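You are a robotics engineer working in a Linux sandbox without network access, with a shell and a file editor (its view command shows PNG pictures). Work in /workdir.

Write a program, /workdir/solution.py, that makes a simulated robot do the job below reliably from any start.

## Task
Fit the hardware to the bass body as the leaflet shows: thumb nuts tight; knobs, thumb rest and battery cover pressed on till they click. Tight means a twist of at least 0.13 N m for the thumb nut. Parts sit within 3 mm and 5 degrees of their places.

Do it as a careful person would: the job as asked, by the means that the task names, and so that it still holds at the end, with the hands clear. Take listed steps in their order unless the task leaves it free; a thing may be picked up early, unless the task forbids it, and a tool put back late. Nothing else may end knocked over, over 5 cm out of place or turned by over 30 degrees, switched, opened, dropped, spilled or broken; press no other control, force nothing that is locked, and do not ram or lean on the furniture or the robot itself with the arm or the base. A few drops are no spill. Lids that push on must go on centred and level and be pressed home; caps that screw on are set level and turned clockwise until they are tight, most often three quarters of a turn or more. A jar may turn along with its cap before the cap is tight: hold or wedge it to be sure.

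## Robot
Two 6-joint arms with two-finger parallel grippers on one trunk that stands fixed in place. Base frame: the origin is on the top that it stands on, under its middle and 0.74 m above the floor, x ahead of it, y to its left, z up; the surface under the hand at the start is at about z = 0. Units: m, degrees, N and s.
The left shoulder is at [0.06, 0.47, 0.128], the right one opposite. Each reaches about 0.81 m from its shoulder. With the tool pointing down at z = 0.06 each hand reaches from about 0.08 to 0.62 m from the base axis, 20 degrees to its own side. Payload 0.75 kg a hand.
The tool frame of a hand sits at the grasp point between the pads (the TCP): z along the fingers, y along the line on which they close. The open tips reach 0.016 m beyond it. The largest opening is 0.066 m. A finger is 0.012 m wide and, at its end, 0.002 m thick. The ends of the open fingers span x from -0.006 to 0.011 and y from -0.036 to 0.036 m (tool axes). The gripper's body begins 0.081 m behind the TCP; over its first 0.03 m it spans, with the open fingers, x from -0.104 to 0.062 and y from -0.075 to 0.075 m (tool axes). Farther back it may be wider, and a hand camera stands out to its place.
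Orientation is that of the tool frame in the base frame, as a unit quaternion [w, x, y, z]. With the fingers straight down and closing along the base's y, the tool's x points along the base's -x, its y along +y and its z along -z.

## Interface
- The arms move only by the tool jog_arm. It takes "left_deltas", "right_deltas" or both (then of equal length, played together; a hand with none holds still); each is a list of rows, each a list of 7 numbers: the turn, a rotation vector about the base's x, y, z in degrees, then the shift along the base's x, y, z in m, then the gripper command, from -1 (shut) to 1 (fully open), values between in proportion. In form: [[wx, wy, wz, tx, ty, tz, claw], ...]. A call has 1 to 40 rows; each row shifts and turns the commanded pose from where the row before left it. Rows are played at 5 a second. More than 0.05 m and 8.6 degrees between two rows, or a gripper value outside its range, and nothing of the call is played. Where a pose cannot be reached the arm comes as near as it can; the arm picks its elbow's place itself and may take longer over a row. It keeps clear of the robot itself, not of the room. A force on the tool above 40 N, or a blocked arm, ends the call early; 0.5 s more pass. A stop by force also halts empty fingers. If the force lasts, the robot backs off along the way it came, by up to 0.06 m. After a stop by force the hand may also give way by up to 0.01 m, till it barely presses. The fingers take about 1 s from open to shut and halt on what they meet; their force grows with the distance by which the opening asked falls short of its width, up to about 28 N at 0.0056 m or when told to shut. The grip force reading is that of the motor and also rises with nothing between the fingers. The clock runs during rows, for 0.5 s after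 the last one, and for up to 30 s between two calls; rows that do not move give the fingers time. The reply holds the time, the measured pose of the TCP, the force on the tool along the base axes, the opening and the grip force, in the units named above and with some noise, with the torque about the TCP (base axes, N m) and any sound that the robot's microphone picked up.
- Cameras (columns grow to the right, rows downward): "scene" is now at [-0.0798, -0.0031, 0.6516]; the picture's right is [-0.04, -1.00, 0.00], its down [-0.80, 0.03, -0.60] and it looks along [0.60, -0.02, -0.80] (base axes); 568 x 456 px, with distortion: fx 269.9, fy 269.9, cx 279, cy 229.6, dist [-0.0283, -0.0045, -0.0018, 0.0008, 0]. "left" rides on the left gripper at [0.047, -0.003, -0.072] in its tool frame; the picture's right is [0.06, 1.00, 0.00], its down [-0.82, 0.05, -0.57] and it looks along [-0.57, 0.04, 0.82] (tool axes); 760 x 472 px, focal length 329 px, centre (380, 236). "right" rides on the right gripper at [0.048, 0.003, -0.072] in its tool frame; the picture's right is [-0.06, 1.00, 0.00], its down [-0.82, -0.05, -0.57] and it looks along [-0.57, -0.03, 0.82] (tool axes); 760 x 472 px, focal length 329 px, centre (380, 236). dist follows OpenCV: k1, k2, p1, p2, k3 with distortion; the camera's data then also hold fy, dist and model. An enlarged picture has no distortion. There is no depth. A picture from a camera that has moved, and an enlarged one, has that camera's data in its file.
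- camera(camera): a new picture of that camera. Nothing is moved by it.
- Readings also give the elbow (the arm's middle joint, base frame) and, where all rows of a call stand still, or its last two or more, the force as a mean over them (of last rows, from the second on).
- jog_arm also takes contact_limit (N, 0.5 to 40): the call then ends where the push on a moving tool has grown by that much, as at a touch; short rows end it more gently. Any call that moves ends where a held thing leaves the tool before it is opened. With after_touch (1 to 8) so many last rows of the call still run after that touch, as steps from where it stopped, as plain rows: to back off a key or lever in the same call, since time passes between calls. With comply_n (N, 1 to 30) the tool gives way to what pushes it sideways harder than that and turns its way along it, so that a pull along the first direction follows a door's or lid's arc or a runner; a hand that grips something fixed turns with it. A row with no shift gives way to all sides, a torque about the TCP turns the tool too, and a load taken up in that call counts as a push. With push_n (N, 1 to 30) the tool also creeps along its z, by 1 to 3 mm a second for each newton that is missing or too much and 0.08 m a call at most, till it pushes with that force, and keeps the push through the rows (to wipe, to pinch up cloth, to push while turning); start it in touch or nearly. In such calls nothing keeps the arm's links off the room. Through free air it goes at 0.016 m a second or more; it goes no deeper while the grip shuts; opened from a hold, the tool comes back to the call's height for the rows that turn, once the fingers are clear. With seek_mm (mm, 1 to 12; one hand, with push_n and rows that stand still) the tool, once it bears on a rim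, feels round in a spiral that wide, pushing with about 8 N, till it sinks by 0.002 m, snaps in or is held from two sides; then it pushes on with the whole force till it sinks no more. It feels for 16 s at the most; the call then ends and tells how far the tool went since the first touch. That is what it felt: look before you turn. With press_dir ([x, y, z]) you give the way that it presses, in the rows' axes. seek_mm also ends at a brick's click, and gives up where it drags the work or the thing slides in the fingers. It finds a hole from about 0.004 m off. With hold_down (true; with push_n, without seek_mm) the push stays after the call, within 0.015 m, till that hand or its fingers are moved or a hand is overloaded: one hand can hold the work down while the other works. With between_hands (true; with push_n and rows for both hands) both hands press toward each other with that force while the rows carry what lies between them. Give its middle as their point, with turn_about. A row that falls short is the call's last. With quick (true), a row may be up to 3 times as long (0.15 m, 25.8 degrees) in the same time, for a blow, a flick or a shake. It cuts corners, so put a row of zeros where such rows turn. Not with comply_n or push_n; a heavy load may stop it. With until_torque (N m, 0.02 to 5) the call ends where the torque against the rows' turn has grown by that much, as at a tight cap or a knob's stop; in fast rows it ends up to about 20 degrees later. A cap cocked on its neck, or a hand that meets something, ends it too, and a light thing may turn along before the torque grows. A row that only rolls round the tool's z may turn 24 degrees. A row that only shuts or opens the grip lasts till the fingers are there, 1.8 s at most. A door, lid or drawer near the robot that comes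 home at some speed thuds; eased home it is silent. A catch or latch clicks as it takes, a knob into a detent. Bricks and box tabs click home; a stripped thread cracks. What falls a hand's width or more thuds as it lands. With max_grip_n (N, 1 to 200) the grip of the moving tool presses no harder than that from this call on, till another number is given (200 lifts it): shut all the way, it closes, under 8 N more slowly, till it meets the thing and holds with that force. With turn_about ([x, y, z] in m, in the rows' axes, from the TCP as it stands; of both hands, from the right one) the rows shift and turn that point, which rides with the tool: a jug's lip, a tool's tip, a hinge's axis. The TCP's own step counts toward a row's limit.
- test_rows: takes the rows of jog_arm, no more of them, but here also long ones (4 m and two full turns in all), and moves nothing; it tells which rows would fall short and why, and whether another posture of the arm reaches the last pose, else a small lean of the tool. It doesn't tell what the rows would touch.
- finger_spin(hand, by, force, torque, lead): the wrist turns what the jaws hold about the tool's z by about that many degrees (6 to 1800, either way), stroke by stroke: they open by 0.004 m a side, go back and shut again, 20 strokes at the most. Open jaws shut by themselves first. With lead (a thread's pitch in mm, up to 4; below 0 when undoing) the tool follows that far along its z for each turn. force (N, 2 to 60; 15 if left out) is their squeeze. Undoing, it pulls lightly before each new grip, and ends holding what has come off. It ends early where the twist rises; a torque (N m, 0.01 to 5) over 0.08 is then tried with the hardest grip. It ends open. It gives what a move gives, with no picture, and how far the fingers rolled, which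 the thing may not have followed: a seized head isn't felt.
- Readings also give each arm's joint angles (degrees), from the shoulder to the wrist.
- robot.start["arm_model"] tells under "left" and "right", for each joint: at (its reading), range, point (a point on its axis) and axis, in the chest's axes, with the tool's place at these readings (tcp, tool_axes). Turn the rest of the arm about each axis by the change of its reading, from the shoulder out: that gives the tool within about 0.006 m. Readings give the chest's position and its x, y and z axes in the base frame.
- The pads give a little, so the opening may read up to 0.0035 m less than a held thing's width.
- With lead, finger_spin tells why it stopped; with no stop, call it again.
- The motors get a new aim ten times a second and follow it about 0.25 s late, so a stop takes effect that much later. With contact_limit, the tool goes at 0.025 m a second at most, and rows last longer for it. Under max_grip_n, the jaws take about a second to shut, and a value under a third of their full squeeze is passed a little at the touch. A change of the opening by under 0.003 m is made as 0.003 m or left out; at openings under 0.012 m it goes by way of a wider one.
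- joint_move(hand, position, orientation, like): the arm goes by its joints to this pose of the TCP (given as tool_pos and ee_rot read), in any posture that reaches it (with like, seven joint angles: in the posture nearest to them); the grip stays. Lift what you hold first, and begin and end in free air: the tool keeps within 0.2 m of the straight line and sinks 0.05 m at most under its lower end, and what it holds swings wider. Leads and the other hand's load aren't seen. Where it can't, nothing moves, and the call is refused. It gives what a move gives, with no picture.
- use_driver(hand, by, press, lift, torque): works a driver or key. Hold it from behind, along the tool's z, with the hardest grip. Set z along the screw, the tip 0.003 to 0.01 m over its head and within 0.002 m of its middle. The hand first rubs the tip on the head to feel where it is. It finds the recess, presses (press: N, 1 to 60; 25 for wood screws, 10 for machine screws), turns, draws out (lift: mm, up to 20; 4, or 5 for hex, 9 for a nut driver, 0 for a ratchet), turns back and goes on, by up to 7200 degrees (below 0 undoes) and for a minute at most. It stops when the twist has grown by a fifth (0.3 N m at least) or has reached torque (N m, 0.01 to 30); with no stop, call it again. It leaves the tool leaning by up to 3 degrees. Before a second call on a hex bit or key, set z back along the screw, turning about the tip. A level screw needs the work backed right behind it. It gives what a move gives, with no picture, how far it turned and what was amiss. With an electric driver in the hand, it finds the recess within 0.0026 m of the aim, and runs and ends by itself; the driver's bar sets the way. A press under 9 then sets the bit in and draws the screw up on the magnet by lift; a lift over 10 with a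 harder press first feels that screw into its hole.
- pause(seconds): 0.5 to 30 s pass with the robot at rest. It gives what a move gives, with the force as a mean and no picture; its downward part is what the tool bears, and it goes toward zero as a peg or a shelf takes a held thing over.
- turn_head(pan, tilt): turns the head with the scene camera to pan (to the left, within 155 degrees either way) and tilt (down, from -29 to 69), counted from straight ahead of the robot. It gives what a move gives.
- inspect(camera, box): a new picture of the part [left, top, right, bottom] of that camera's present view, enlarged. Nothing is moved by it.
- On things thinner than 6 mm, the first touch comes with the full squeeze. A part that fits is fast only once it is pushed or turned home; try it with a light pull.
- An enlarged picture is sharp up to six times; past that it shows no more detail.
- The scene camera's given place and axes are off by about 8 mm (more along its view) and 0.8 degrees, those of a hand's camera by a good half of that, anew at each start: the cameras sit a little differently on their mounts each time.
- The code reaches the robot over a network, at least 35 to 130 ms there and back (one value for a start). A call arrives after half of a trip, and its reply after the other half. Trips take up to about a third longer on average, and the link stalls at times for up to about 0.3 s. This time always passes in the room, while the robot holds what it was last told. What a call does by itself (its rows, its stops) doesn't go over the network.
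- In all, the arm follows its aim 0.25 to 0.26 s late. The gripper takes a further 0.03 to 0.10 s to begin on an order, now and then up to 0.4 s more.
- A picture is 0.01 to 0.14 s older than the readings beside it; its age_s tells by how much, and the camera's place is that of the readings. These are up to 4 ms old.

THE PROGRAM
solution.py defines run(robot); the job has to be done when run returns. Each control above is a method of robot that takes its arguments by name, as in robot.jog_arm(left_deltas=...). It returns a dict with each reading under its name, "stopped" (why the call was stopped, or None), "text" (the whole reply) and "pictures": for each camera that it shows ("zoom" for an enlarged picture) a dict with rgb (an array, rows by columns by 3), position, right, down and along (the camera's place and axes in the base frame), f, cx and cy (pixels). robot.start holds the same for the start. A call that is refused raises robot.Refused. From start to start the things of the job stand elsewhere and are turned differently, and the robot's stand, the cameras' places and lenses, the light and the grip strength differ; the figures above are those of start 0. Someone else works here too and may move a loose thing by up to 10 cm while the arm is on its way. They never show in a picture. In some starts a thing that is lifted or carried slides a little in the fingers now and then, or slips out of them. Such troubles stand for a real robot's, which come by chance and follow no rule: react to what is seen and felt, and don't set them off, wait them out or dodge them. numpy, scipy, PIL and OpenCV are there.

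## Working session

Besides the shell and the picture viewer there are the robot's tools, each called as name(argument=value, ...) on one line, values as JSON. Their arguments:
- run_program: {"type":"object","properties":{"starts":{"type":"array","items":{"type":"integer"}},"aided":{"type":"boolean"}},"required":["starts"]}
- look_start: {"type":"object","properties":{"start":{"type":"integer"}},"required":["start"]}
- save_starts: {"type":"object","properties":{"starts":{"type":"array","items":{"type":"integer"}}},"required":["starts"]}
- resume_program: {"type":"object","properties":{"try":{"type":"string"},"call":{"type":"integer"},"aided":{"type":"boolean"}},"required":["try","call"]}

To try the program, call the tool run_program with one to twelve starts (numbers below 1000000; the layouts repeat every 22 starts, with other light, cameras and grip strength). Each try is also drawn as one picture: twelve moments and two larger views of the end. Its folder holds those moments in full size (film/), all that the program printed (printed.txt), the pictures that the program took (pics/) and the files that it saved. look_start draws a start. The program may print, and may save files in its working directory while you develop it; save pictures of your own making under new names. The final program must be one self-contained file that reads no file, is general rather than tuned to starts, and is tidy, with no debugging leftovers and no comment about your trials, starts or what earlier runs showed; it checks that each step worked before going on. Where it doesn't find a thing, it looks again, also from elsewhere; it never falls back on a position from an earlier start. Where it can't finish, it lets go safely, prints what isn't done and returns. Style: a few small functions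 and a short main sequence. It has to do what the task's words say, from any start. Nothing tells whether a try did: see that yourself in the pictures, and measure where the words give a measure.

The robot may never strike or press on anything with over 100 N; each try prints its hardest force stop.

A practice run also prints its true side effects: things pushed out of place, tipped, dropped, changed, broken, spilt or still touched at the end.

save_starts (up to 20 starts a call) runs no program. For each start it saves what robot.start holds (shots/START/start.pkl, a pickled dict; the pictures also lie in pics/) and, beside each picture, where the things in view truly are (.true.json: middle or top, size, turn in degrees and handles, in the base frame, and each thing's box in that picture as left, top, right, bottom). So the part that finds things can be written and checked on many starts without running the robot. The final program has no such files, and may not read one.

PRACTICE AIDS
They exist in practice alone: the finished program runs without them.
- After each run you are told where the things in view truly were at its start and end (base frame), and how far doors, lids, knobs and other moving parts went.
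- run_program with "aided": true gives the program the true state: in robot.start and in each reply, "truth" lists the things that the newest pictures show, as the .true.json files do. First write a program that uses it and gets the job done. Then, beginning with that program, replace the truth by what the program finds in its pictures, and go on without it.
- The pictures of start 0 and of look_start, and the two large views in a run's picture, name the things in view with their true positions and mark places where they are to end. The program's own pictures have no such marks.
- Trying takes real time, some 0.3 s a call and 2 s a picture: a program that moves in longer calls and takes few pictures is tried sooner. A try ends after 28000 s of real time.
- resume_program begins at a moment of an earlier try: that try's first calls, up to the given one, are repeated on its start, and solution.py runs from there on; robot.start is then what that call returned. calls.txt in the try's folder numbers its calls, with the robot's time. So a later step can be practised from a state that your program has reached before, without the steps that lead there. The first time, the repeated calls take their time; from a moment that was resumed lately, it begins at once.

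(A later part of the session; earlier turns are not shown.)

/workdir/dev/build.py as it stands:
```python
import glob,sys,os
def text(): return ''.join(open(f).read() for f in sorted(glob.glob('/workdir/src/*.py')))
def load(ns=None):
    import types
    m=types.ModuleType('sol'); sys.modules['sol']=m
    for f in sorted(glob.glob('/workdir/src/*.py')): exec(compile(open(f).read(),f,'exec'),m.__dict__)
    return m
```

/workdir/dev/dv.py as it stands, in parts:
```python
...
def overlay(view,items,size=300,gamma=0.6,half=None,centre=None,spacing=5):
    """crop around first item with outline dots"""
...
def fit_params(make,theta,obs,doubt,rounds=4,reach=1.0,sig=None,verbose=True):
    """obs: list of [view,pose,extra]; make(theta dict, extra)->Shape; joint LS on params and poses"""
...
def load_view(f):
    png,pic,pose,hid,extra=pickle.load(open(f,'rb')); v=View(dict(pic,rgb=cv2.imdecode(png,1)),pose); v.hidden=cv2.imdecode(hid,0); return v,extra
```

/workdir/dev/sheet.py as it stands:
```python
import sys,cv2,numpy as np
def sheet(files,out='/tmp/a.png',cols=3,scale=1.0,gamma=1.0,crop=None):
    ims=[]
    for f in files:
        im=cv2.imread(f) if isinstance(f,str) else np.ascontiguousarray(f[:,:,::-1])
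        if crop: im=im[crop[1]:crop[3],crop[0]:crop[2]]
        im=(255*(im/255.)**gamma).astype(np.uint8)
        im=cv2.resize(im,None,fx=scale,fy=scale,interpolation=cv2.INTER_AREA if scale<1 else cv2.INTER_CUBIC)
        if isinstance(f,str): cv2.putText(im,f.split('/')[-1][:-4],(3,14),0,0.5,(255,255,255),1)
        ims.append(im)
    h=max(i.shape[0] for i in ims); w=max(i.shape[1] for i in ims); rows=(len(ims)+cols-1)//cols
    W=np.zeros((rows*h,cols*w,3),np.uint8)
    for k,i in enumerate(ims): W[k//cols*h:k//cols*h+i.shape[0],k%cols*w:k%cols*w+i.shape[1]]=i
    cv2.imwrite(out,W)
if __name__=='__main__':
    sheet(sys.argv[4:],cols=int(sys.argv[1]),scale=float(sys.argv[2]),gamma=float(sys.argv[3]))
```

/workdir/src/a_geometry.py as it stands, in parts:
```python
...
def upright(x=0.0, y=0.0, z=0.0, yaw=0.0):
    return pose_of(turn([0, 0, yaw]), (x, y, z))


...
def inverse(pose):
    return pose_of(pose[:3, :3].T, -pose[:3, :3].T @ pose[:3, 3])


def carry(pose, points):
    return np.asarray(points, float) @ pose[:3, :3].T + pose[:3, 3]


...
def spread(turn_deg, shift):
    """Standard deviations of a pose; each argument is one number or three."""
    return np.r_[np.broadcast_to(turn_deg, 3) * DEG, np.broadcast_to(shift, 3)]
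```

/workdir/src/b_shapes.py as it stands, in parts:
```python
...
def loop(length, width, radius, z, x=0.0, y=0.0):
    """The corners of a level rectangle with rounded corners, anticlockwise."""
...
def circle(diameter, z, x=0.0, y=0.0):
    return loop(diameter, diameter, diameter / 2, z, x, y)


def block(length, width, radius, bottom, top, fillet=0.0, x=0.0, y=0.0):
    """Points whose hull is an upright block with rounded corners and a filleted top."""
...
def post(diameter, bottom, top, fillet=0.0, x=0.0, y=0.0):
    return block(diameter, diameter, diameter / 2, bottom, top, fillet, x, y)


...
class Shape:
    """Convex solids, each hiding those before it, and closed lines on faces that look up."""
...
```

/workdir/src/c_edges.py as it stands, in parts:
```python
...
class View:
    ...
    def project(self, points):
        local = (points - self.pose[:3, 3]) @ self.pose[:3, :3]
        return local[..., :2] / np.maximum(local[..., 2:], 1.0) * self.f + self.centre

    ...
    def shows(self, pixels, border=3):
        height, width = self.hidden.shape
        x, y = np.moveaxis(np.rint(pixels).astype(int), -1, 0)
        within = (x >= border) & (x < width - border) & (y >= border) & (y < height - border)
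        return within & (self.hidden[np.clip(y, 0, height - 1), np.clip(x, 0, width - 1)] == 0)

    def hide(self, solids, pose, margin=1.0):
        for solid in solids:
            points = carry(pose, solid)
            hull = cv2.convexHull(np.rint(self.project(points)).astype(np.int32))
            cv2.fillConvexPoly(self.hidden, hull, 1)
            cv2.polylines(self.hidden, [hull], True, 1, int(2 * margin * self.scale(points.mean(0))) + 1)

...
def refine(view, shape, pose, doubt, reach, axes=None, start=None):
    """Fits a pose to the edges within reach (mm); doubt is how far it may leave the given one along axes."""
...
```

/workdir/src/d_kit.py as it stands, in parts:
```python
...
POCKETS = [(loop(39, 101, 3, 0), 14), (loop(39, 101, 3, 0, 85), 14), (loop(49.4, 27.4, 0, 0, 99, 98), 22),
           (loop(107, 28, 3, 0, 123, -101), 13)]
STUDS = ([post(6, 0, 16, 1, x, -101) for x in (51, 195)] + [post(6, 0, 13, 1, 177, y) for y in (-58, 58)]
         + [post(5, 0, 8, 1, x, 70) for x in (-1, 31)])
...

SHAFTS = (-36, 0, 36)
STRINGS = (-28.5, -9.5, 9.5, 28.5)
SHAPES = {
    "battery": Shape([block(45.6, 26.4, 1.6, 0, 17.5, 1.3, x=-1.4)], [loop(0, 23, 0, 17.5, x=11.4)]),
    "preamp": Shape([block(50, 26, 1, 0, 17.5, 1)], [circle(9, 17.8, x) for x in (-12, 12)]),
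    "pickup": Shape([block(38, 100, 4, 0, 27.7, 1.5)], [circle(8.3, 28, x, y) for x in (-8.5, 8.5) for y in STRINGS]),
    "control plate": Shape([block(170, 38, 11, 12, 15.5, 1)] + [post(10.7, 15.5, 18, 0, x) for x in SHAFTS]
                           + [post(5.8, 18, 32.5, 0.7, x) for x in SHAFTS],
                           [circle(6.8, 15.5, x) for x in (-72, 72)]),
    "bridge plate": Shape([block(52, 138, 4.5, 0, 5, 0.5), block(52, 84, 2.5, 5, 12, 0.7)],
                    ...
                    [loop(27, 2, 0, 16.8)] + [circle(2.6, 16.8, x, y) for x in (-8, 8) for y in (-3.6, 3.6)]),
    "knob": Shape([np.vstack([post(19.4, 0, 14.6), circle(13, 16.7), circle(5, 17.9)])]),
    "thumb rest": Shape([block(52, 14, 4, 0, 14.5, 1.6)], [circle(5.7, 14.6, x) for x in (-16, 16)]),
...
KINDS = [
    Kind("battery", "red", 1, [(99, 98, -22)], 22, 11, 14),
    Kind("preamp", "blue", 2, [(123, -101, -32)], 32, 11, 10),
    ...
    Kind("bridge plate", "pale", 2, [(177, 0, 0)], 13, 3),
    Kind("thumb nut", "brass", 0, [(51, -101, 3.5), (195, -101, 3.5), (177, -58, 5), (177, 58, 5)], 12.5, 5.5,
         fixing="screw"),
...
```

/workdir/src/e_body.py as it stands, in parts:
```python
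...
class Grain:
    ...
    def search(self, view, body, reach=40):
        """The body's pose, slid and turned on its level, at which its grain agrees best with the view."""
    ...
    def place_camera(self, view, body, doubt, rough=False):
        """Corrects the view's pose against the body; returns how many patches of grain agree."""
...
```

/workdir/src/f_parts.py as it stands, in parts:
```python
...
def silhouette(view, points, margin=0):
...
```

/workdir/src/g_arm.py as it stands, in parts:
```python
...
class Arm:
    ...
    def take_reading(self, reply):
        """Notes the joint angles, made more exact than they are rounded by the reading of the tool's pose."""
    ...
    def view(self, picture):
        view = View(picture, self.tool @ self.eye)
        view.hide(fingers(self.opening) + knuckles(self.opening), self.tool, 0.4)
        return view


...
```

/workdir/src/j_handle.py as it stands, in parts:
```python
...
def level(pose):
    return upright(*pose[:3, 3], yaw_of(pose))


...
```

View /tmp/a.png

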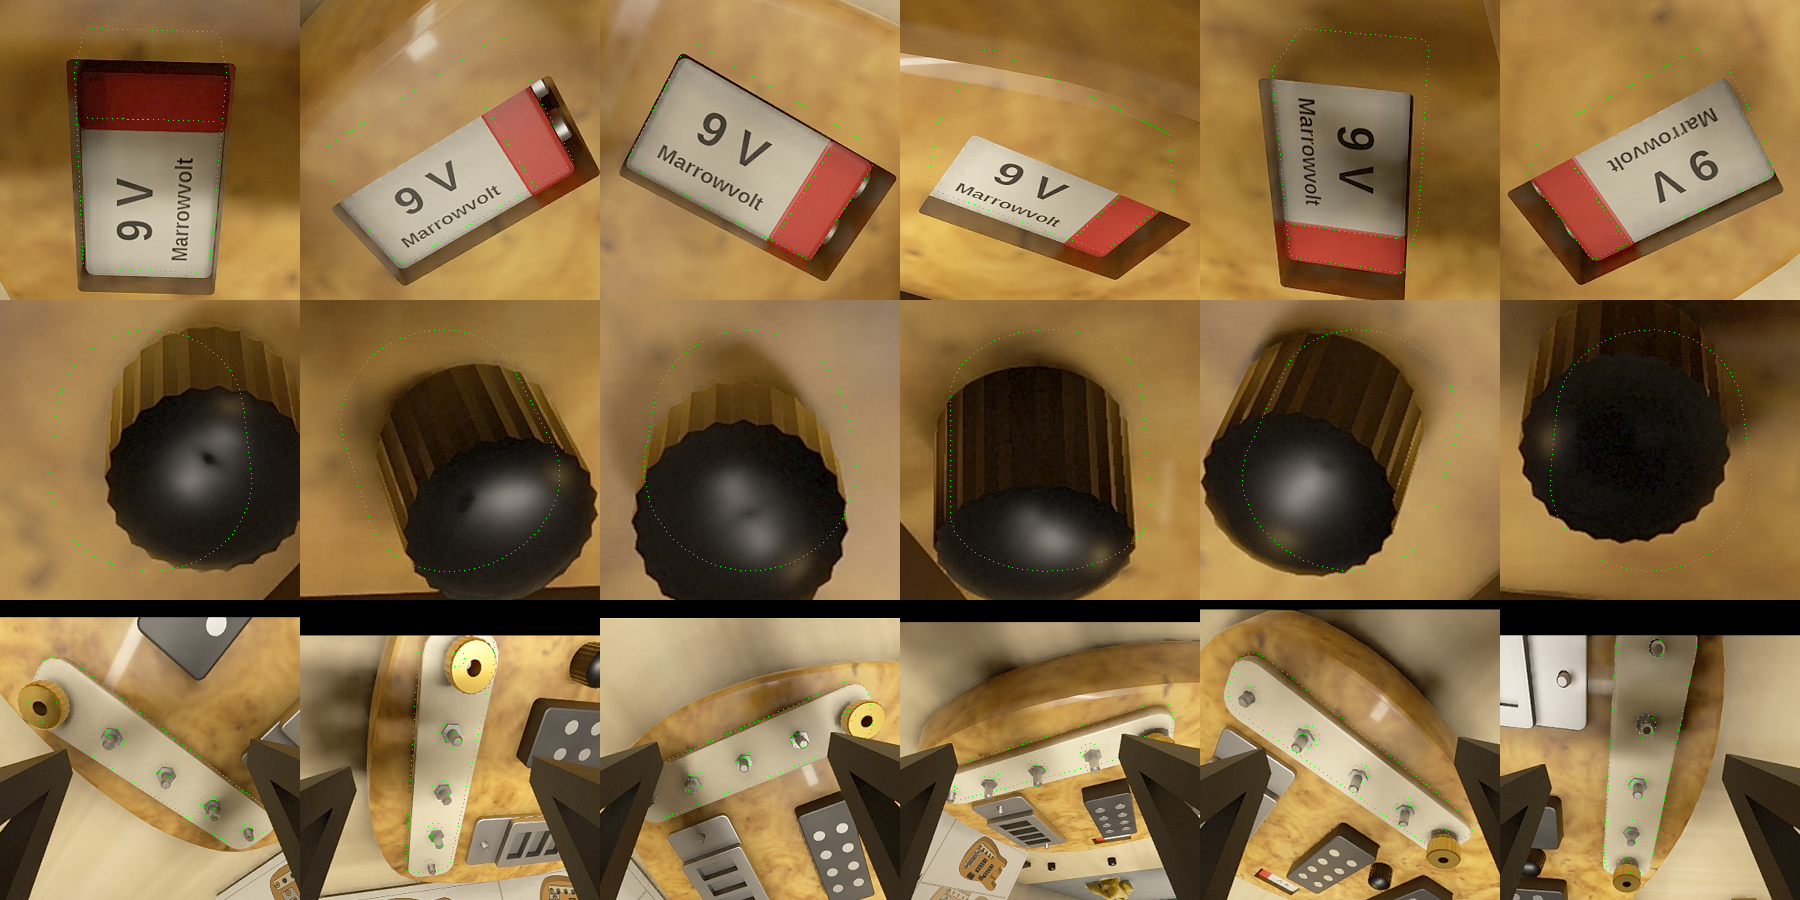

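```bash
cd /workdir; cat > dev/dims2.py <<'P'
from dv import *
def obs_of(n):
    out=[]
    for f in sorted(glob.glob(f'/workdir/runs/021_start26/view_*{n}.pkl')):
        v,e=load_view(f); out.append([v,e[0].copy(),0])
    return out
def shift(shape,t):
    T=upright(t['X'],t['Y'],0,t.get('A',0)*DEG); return Shape([carry(T,s) for s in shape.solids],[carry(T,m) for m in shape.marks])
ims=[]
# knob
O=obs_of('knob'); v=O[2][0]; P=level(O[2][1]); P[2,3]=0
P=refine(v,SHAPES['knob'],search(v,SHAPES['knob'],[P],10)[0],spread(.01,(3,3,.01)),2).pose
for o in O: o[1]=P.copy()
def knob(t,e):
    R=t['d']/2; hh=t['H']-t['h']; rs=(t['r']**2+hh**2)/(2*hh)
    dome=[circle(2*r,t['H']-rs+np.sqrt(rs*rs-r*r)) for r in (t['r']*.85,t['r']*.65,t['r']*.35)]
    return shift(Shape([np.vstack([post(t['d'],0,t['h'])]+dome)],[circle(t['m'],t['h'])]),t)
th=fit_params(knob,dict(X=0,Y=0,d=20,h=14.6,H=18,r=9.6,m=19.6),O,spread(.05,.12),rounds=6,sig=dict(r=.3,H=.3))
ims+=[overlay(o[0],[(knob(th,0),o[1])],300) for o in O]
O=obs_of('battery')
for o in O:
    o[0].hidden|=(~silhouette(o[0],loop(48.4,26.4,0,0,99,98))).astype(np.uint8)
def bat(t,e): return shift(Shape([block(t['l'],t['w'],1.6,t['h']-2,t['h'],1.3,x=-24.2+t['l']/2)],[loop(0,23,0,t['h'],x=t['b'])]),t)
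th=fit_params(bat,dict(X=0,Y=0,A=0,l=45.6,w=26.4,h=16.5,b=11.4),O,spread(.05,.12),rounds=6)
ims+=[overlay(o[0],[(bat(th,0),o[1])],300) for o in O]
O=obs_of('control_plate')
for o in O: o[0].hide([post(23,0,31,0,51,-101),post(9,0,16,0,195,-101)],np.eye(4),1)
def cp(t,e): return shift(Shape([block(t['L'],t['W'],t['r'],12,t['t'],t['f'])]+[post(t['hd'],t['t'],t['hh'],0,x*t['p']) for x in (-1,0,1)]+[post(t['sd'],t['hh'],t['sh'],.7,x*t['p']) for x in (-1,0,1)]),t)
th=fit_params(cp,dict(X=0,Y=0,A=0,L=170,W=38,r=11,t=16.5,f=.8,hd=10.7,hh=19,p=36,sd=5.8,sh=32.5),O,spread(.05,.15),rounds=8,reach=1.5,sig=dict(f=.4))
ims+=[overlay(o[0],[(cp(th,0),o[1])],300) for o in O]
sheet(ims,cols=6)
sheet([overlay(o[0],[(cp(th,0),o[1])],800,half=170,spacing=8) for o in O[3:5]],out='/tmp/b.png',cols=2)
P
cd dev; python3 dims2.py
```

```text
X=0.06(0.05) Y=-0.25(0.06) d=19.47(0.04) h=15.08(0.07) H=18.00(0.30) r=9.60(0.30) m=19.60(0.05) | sup [0.77 0.83 0.79 0.79 0.78 0.69]
X=-0.42(0.08) Y=-0.28(0.06) A=0.12(0.08) l=45.60(0.07) w=26.14(0.08) h=18.87(0.10) b=10.07(0.07) | sup [0.79 0.8  0.95 0.9  0.83 0.95]
X=0.32(0.09) Y=0.57(0.08) A=0.02(0.05) L=169.47(0.33) W=37.48(0.12) r=12.05(0.38) t=19.81(0.23) f=0.72(0.33) hd=10.57(0.20) hh=19.73(0.24) p=37.80(0.09) sd=5.93(0.15) sh=31.79(0.25) | sup [0.66 0.68 0.7  0.74 0.71 0.79]
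```

View /tmp/b.png

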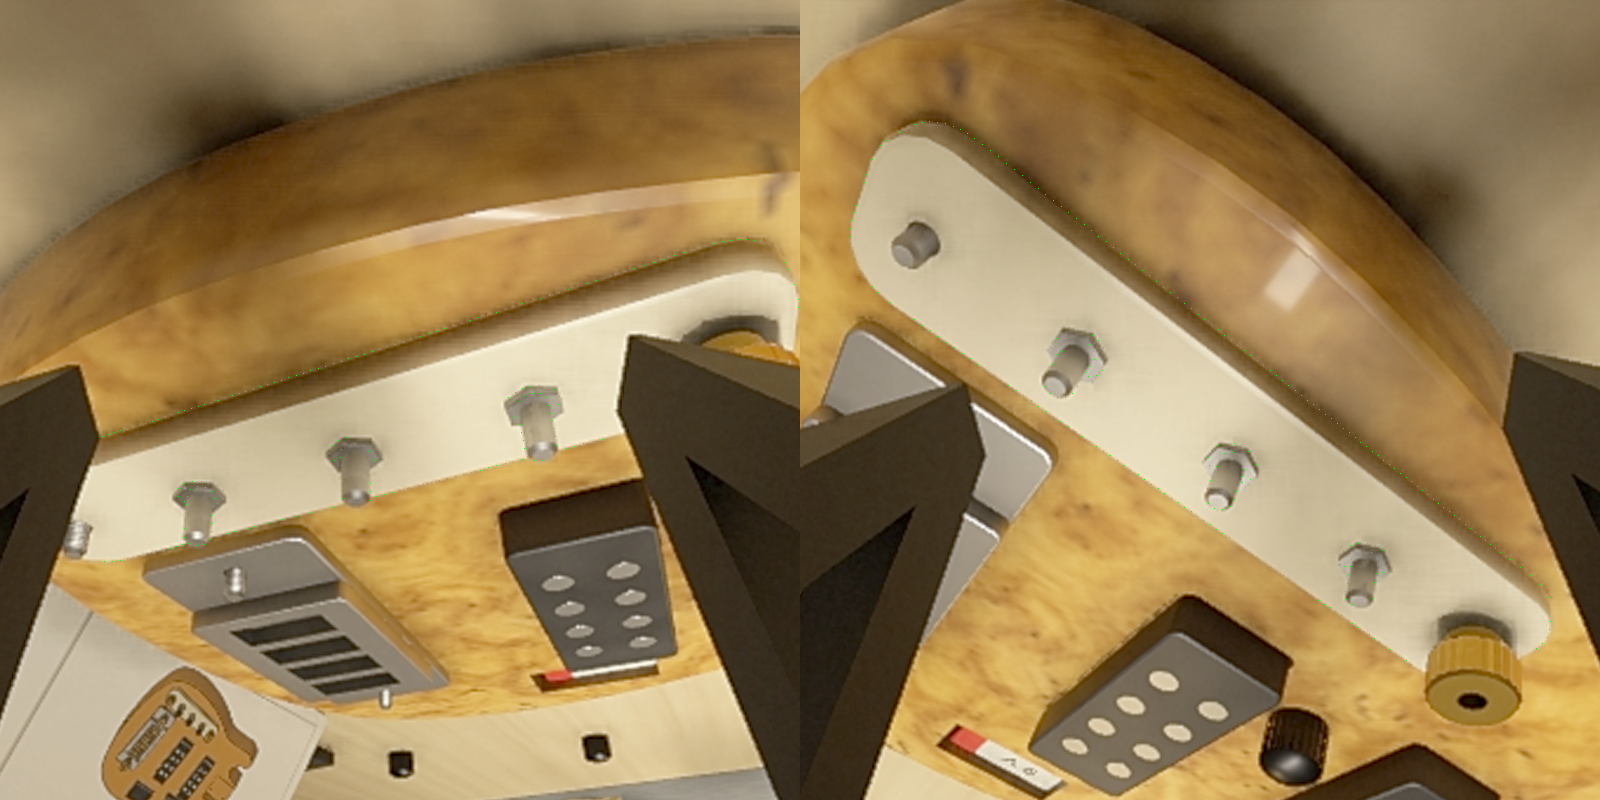

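```bash
cd /workdir/dev; python3 - <<'P'
s=open('dims2.py').read()
s=s.replace("block(t['l'],t['w'],1.6,t['h']-2,t['h'],1.3,x=-24.2+t['l']/2)","block(t['l'],t['w'],t['r'],t['h']-2,t['h'],t['f'],x=-24.2+t['l']/2)").replace("l=45.6,w=26.4,h=16.5,b=11.4","l=45.6,w=26.2,h=18.5,b=10.1,r=1.6,f=1.0").replace("O,spread(.05,.12),rounds=6)\n","O,spread(.05,.12),rounds=6,sig=dict(f=.6,r=.6))\n")
s=s.replace("r=11,t=16.5,f=.8,hd=10.7,hh=19,p=36,sd=5.8,sh=32.5),O,spread(.05,.15),rounds=8,reach=1.5","r=12,t=20,f=.8,hd=10.7,hh=21.8,p=38,sd=5.9,sh=32),O,spread(.05,.15),rounds=6,reach=0.8")
s+='''
O=obs_of('control_plate')
for o in O: o[1]=upright(177,0,0)
O=[o for o in O if o[0].shows(o[0].project(o[1][:3,3]),10)]
def br(t,e): return shift(Shape([block(t['w'],t['l'],4.5,0,t['h'],.5),block(t['W'],t['L'],2.5,t['h'],t['H'],.7)],[loop(t['pl'],t['pw'],0,t['H'],0,y*t['p']) for y in (-1.5,-.5,.5,1.5)]),t)
fit_params(br,dict(X=0,Y=0,A=0,w=52,l=138,h=5,W=52,L=84,H=12,pl=30.8,pw=14.8,p=19),O,spread(.05,.15),rounds=5,reach=0.8)
O=obs_of('control_plate')
for o in O: o[1]=upright(85,0,-14)
def pu(t,e): return shift(Shape([block(t['w'],t['l'],4,14,t['h'],1.5)],[circle(t['d'],t['z'],x*t['x'],y*t['p']) for x in (-1,1) for y in (-1.5,-.5,.5,1.5)]),t)
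fit_params(pu,dict(X=0,Y=0,A=0,w=38,l=100,h=27.7,d=8.3,z=28,x=8.5,p=19),O,spread(.05,.15),rounds=5,reach=0.8)
'''
open('dims2.py','w').write(s)
P
python3 dims2.py
```

```text
X=0.06(0.05) Y=-0.25(0.06) d=19.47(0.04) h=15.08(0.07) H=18.00(0.30) r=9.60(0.30) m=19.60(0.05) | sup [0.77 0.83 0.79 0.79 0.78 0.69]
X=-0.08(0.07) Y=-0.31(0.06) A=0.09(0.08) l=45.03(0.07) w=25.79(0.08) h=18.73(0.11) b=9.78(0.05) r=1.47(0.14) f=0.51(0.12) | sup [0.82 0.94 0.96 0.95 0.79 0.95]
X=0.33(0.08) Y=0.56(0.08) A=0.03(0.05) L=169.47(0.33) W=37.47(0.12) r=12.05(0.40) t=19.84(0.18) f=0.75(0.27) hd=10.70(0.16) hh=21.90(0.23) p=37.99(0.08) sd=5.87(0.14) sh=31.81(0.24) | sup [0.73 0.76 0.76 0.83 0.77 0.82]
X=0.77(0.11) Y=0.73(0.13) A=0.04(0.08) w=51.57(0.23) l=137.03(0.42) h=4.78(0.21) W=52.00(0.19) L=83.46(0.21) H=11.44(0.14) pl=30.98(0.15) pw=14.62(0.08) p=19.02(0.04) | sup [0.8  0.91 0.74 0.75 0.7 ]
X=0.62(0.09) Y=-0.36(0.16) A=-0.04(0.12) w=38.07(0.17) l=99.93(0.30) h=27.97(0.22) d=8.35(0.13) z=28.25(0.15) x=8.50(0.09) p=18.98(0.09) | sup [0.98 0.78 0.87 0.93 0.94 0.72]
```

View /tmp/a.png

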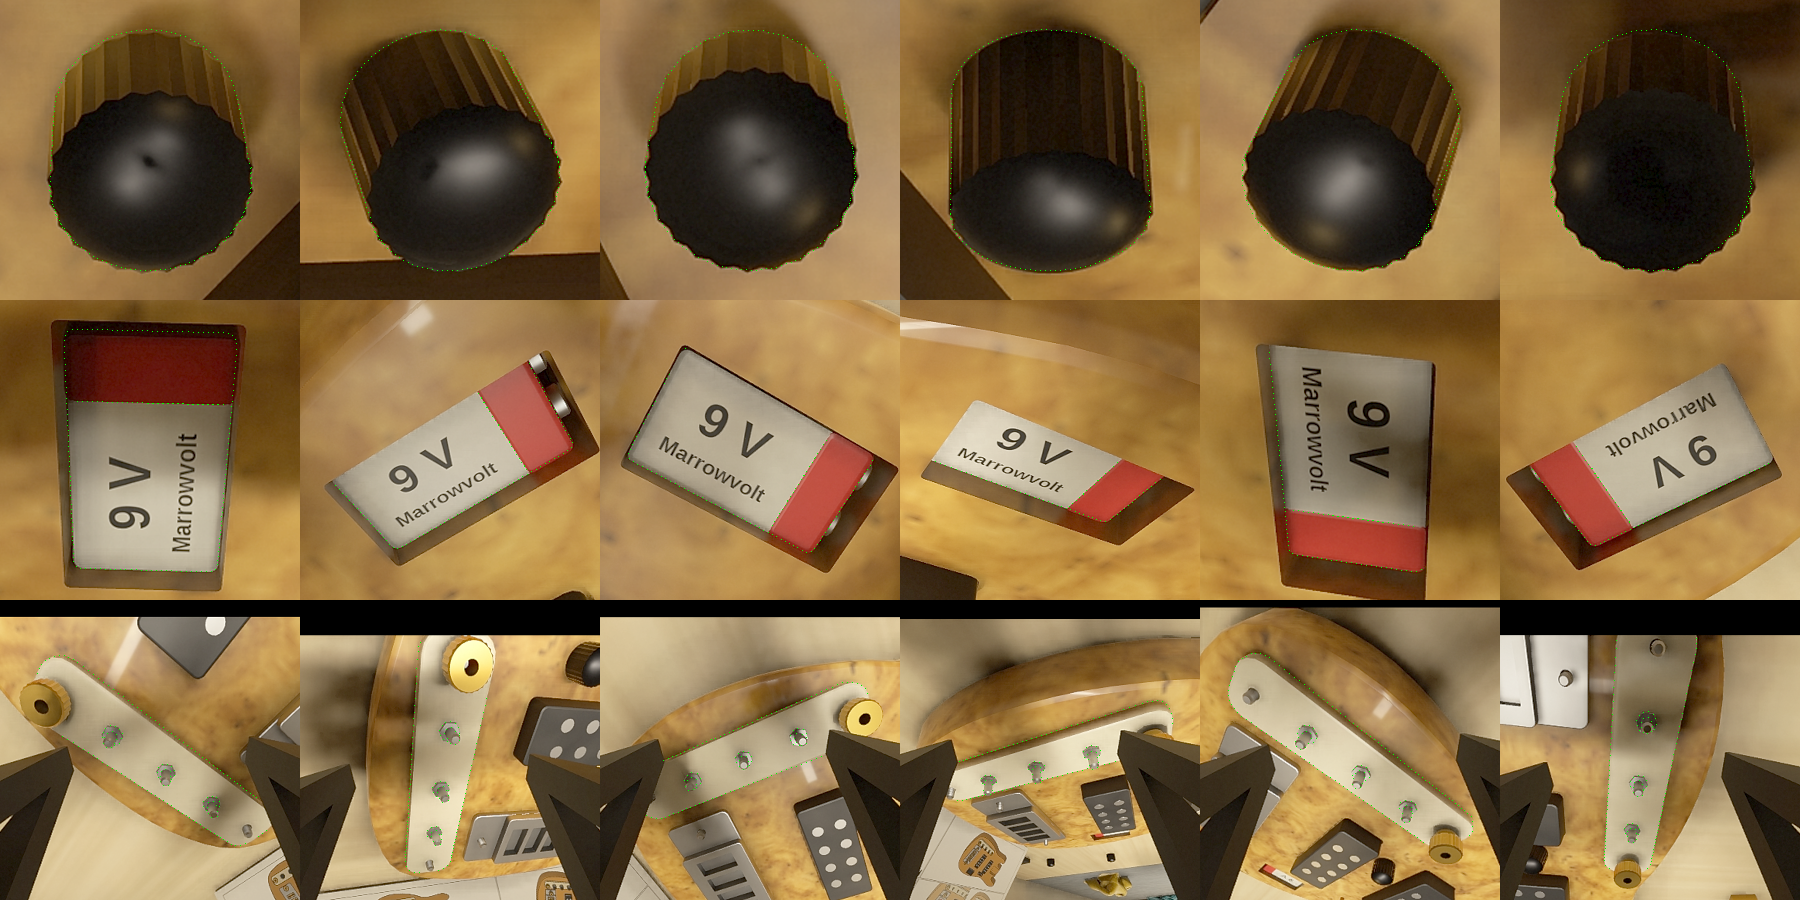

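```bash
cd /workdir; python3 - <<'P'
s=open('src/d_kit.py').read()
s=s.replace('SHAFTS = (-36, 0, 36)','SHAFTS = (-38, 0, 38)')
s=s.replace('Shape([block(45.6, 26.4, 1.6, 0, 17.5, 1.3, x=-1.4)], [loop(0, 23, 0, 17.5, x=11.4)])','Shape([block(45.2, 26.2, 1.5, 0, 17.5, 0.7, x=-1.6)], [loop(0, 23, 0, 17.5, x=9.9)])')
s=s.replace('''Shape([block(170, 38, 11, 12, 15.5, 1)] + [post(10.7, 15.5, 18, 0, x) for x in SHAFTS]
                           + [post(5.8, 18, 32.5, 0.7, x) for x in SHAFTS],
                           [circle(6.8, 15.5, x) for x in (-72, 72)]),''','''Shape([block(170, 37.8, 12, 12, 20, 0.8)] + [post(10.7, 20, 22, 0, x) for x in SHAFTS]
                           + [post(5.9, 22, 32, 0.7, x) for x in SHAFTS],
                           [circle(6.8, 20, x) for x in (-72, 72)]),''')
s=s.replace('Shape([np.vstack([post(19.4, 0, 14.6), circle(13, 16.7), circle(5, 17.9)])]),','Shape([np.vstack([post(19.5, 0, 15.1), circle(13, 16.7), circle(5, 17.9)])], [circle(19.5, 15.1)]),')
s=s.replace('block(38, 100, 4, 0, 27.7, 1.5)], [circle(8.3, 28, x, y)','block(38, 100, 4, 0, 27.9, 1.5)], [circle(8.3, 28.2, x, y)')
s=s.replace('[(51, -101, 3.5), (195, -101, 3.5), (177, -58, 5), (177, 58, 5)], 12.5, 5.5,','[(51, -101, 8), (195, -101, 8), (177, -58, 5), (177, 58, 5)], 8, 5.5,')
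s=s.replace('[(99, 98, -22)], 22, 11, 14)','[(99, 98, -21)], 21, 11, 14)')
open('src/d_kit.py','w').write(s)
P
cat > dev/sock.py <<'P'
from dv import *
import harness as H
for run in sys.argv[1:]:
    b=pickle.load(open(f'/workdir/runs/{run}/ck_cal.pkl','rb')); L=pickle.load(open(f'/workdir/runs/{run}/log.pkl','rb'))
    res={}
    feats=[('stud%d'%i,Shape([s-[*s[:,:2].mean(0),0]],[circle(np.ptp(s[:,0])-2,s[:,2].max())]),upright(*s[:,:2].mean(0),0)) for i,s in enumerate(STUDS)]+[('pocket%d'%i,Shape([],[r-r.mean(0)]),upright(*r.mean(0))) for i,(r,_) in enumerate(POCKETS)]
    for i,(n,k,r) in enumerate(L):
        if n!='camera': continue
        h=k['camera']; arm=b.arms[h=='right']; arm.take_reading([x[2] for x in L[:i+1] if h+'_tool_pos' in x[2]][-1])
        f=sorted(glob.glob(f'/workdir/runs/{run}/pics/*_{h}.png')); j=sum(1 for x in L[:i+1] if x[0]=='camera' and x[1]['camera']==h)
        f=f[j] if f[0].split('/')[-1].startswith('000') else f[j-1]
        v=arm.view(dict(r['pictures'][h],rgb=cv2.imread(f)[:,:,::-1].copy())); v2=arm.view(v.picture); v.hide(STUDS,b.body,3)
        if b.grain.place_camera(v,b.body,spread(1,5))<30: print('no',f); continue
        v2.pose=inverse(b.body)@v.pose
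        for name,shape,P in feats:
            F=refine(v2,shape,P,spread((.01,.01,.5*('pock' in name)+.01),(1,1,.01)),1.0)
            if F.seen>.9 and F.support>.5: res.setdefault(name,[]).append(gap(F.pose,P))
    print(run)
    for n,d in sorted(res.items()): d=np.array(d); print(' ',n,len(d),'mean',np.median(d,0)[3:5],'yaw %.2f'%(np.median(d[:,2])/DEG),'sd',d.std(0)[3:5])
P
cd dev; python3 sock.py 009_start26 009_start29
```

```text
009_start26
  pocket0 10 mean [-0.01  0.02] yaw -0.00 sd [0.08 0.03]
  pocket1 11 mean [0.04 0.11] yaw -0.03 sd [0.04 0.05]
  pocket2 9 mean [0.03 0.06] yaw -0.01 sd [0.03 0.04]
  pocket3 9 mean [0.03 0.03] yaw 0.03 sd [0.05 0.02]
  stud0 10 mean [0.01 0.05] yaw -0.00 sd [0.11 0.08]
  stud1 11 mean [0.03 0.06] yaw 0.00 sd [0.08 0.08]
  stud2 12 mean [-0.02  0.05] yaw -0.00 sd [0.08 0.1 ]
  stud3 11 mean [-0.07 -0.06] yaw 0.00 sd [0.08 0.08]
  stud4 14 mean [-0.02  0.01] yaw 0.00 sd [0.07 0.11]
  stud5 13 mean [ 0.   -0.01] yaw -0.00 sd [0.06 0.11]
009_start29
  pocket0 12 mean [-0.02 -0.03] yaw -0.00 sd [0.06 0.06]
  pocket1 13 mean [-0.01  0.06] yaw -0.03 sd [0.05 0.07]
  pocket2 8 mean [-0.05  0.01] yaw -0.00 sd [0.04 0.05]
  pocket3 5 mean [-0.02 -0.05] yaw 0.00 sd [0.08 0.03]
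  stud0 11 mean [ 0.02 -0.05] yaw -0.00 sd [0.09 0.07]
  stud1 9 mean [-0.03 -0.04] yaw -0.00 sd [0.1  0.08]
  stud2 13 mean [-0.03 -0.02] yaw 0.00 sd [0.07 0.07]
  stud3 13 mean [-0.02 -0.03] yaw 0.00 sd [0.06 0.08]
  stud4 15 mean [-0.03  0.01] yaw -0.00 sd [0.07 0.06]
  stud5 14 mean [-0.02  0.01] yaw 0.00 sd [0.1  0.08]
```

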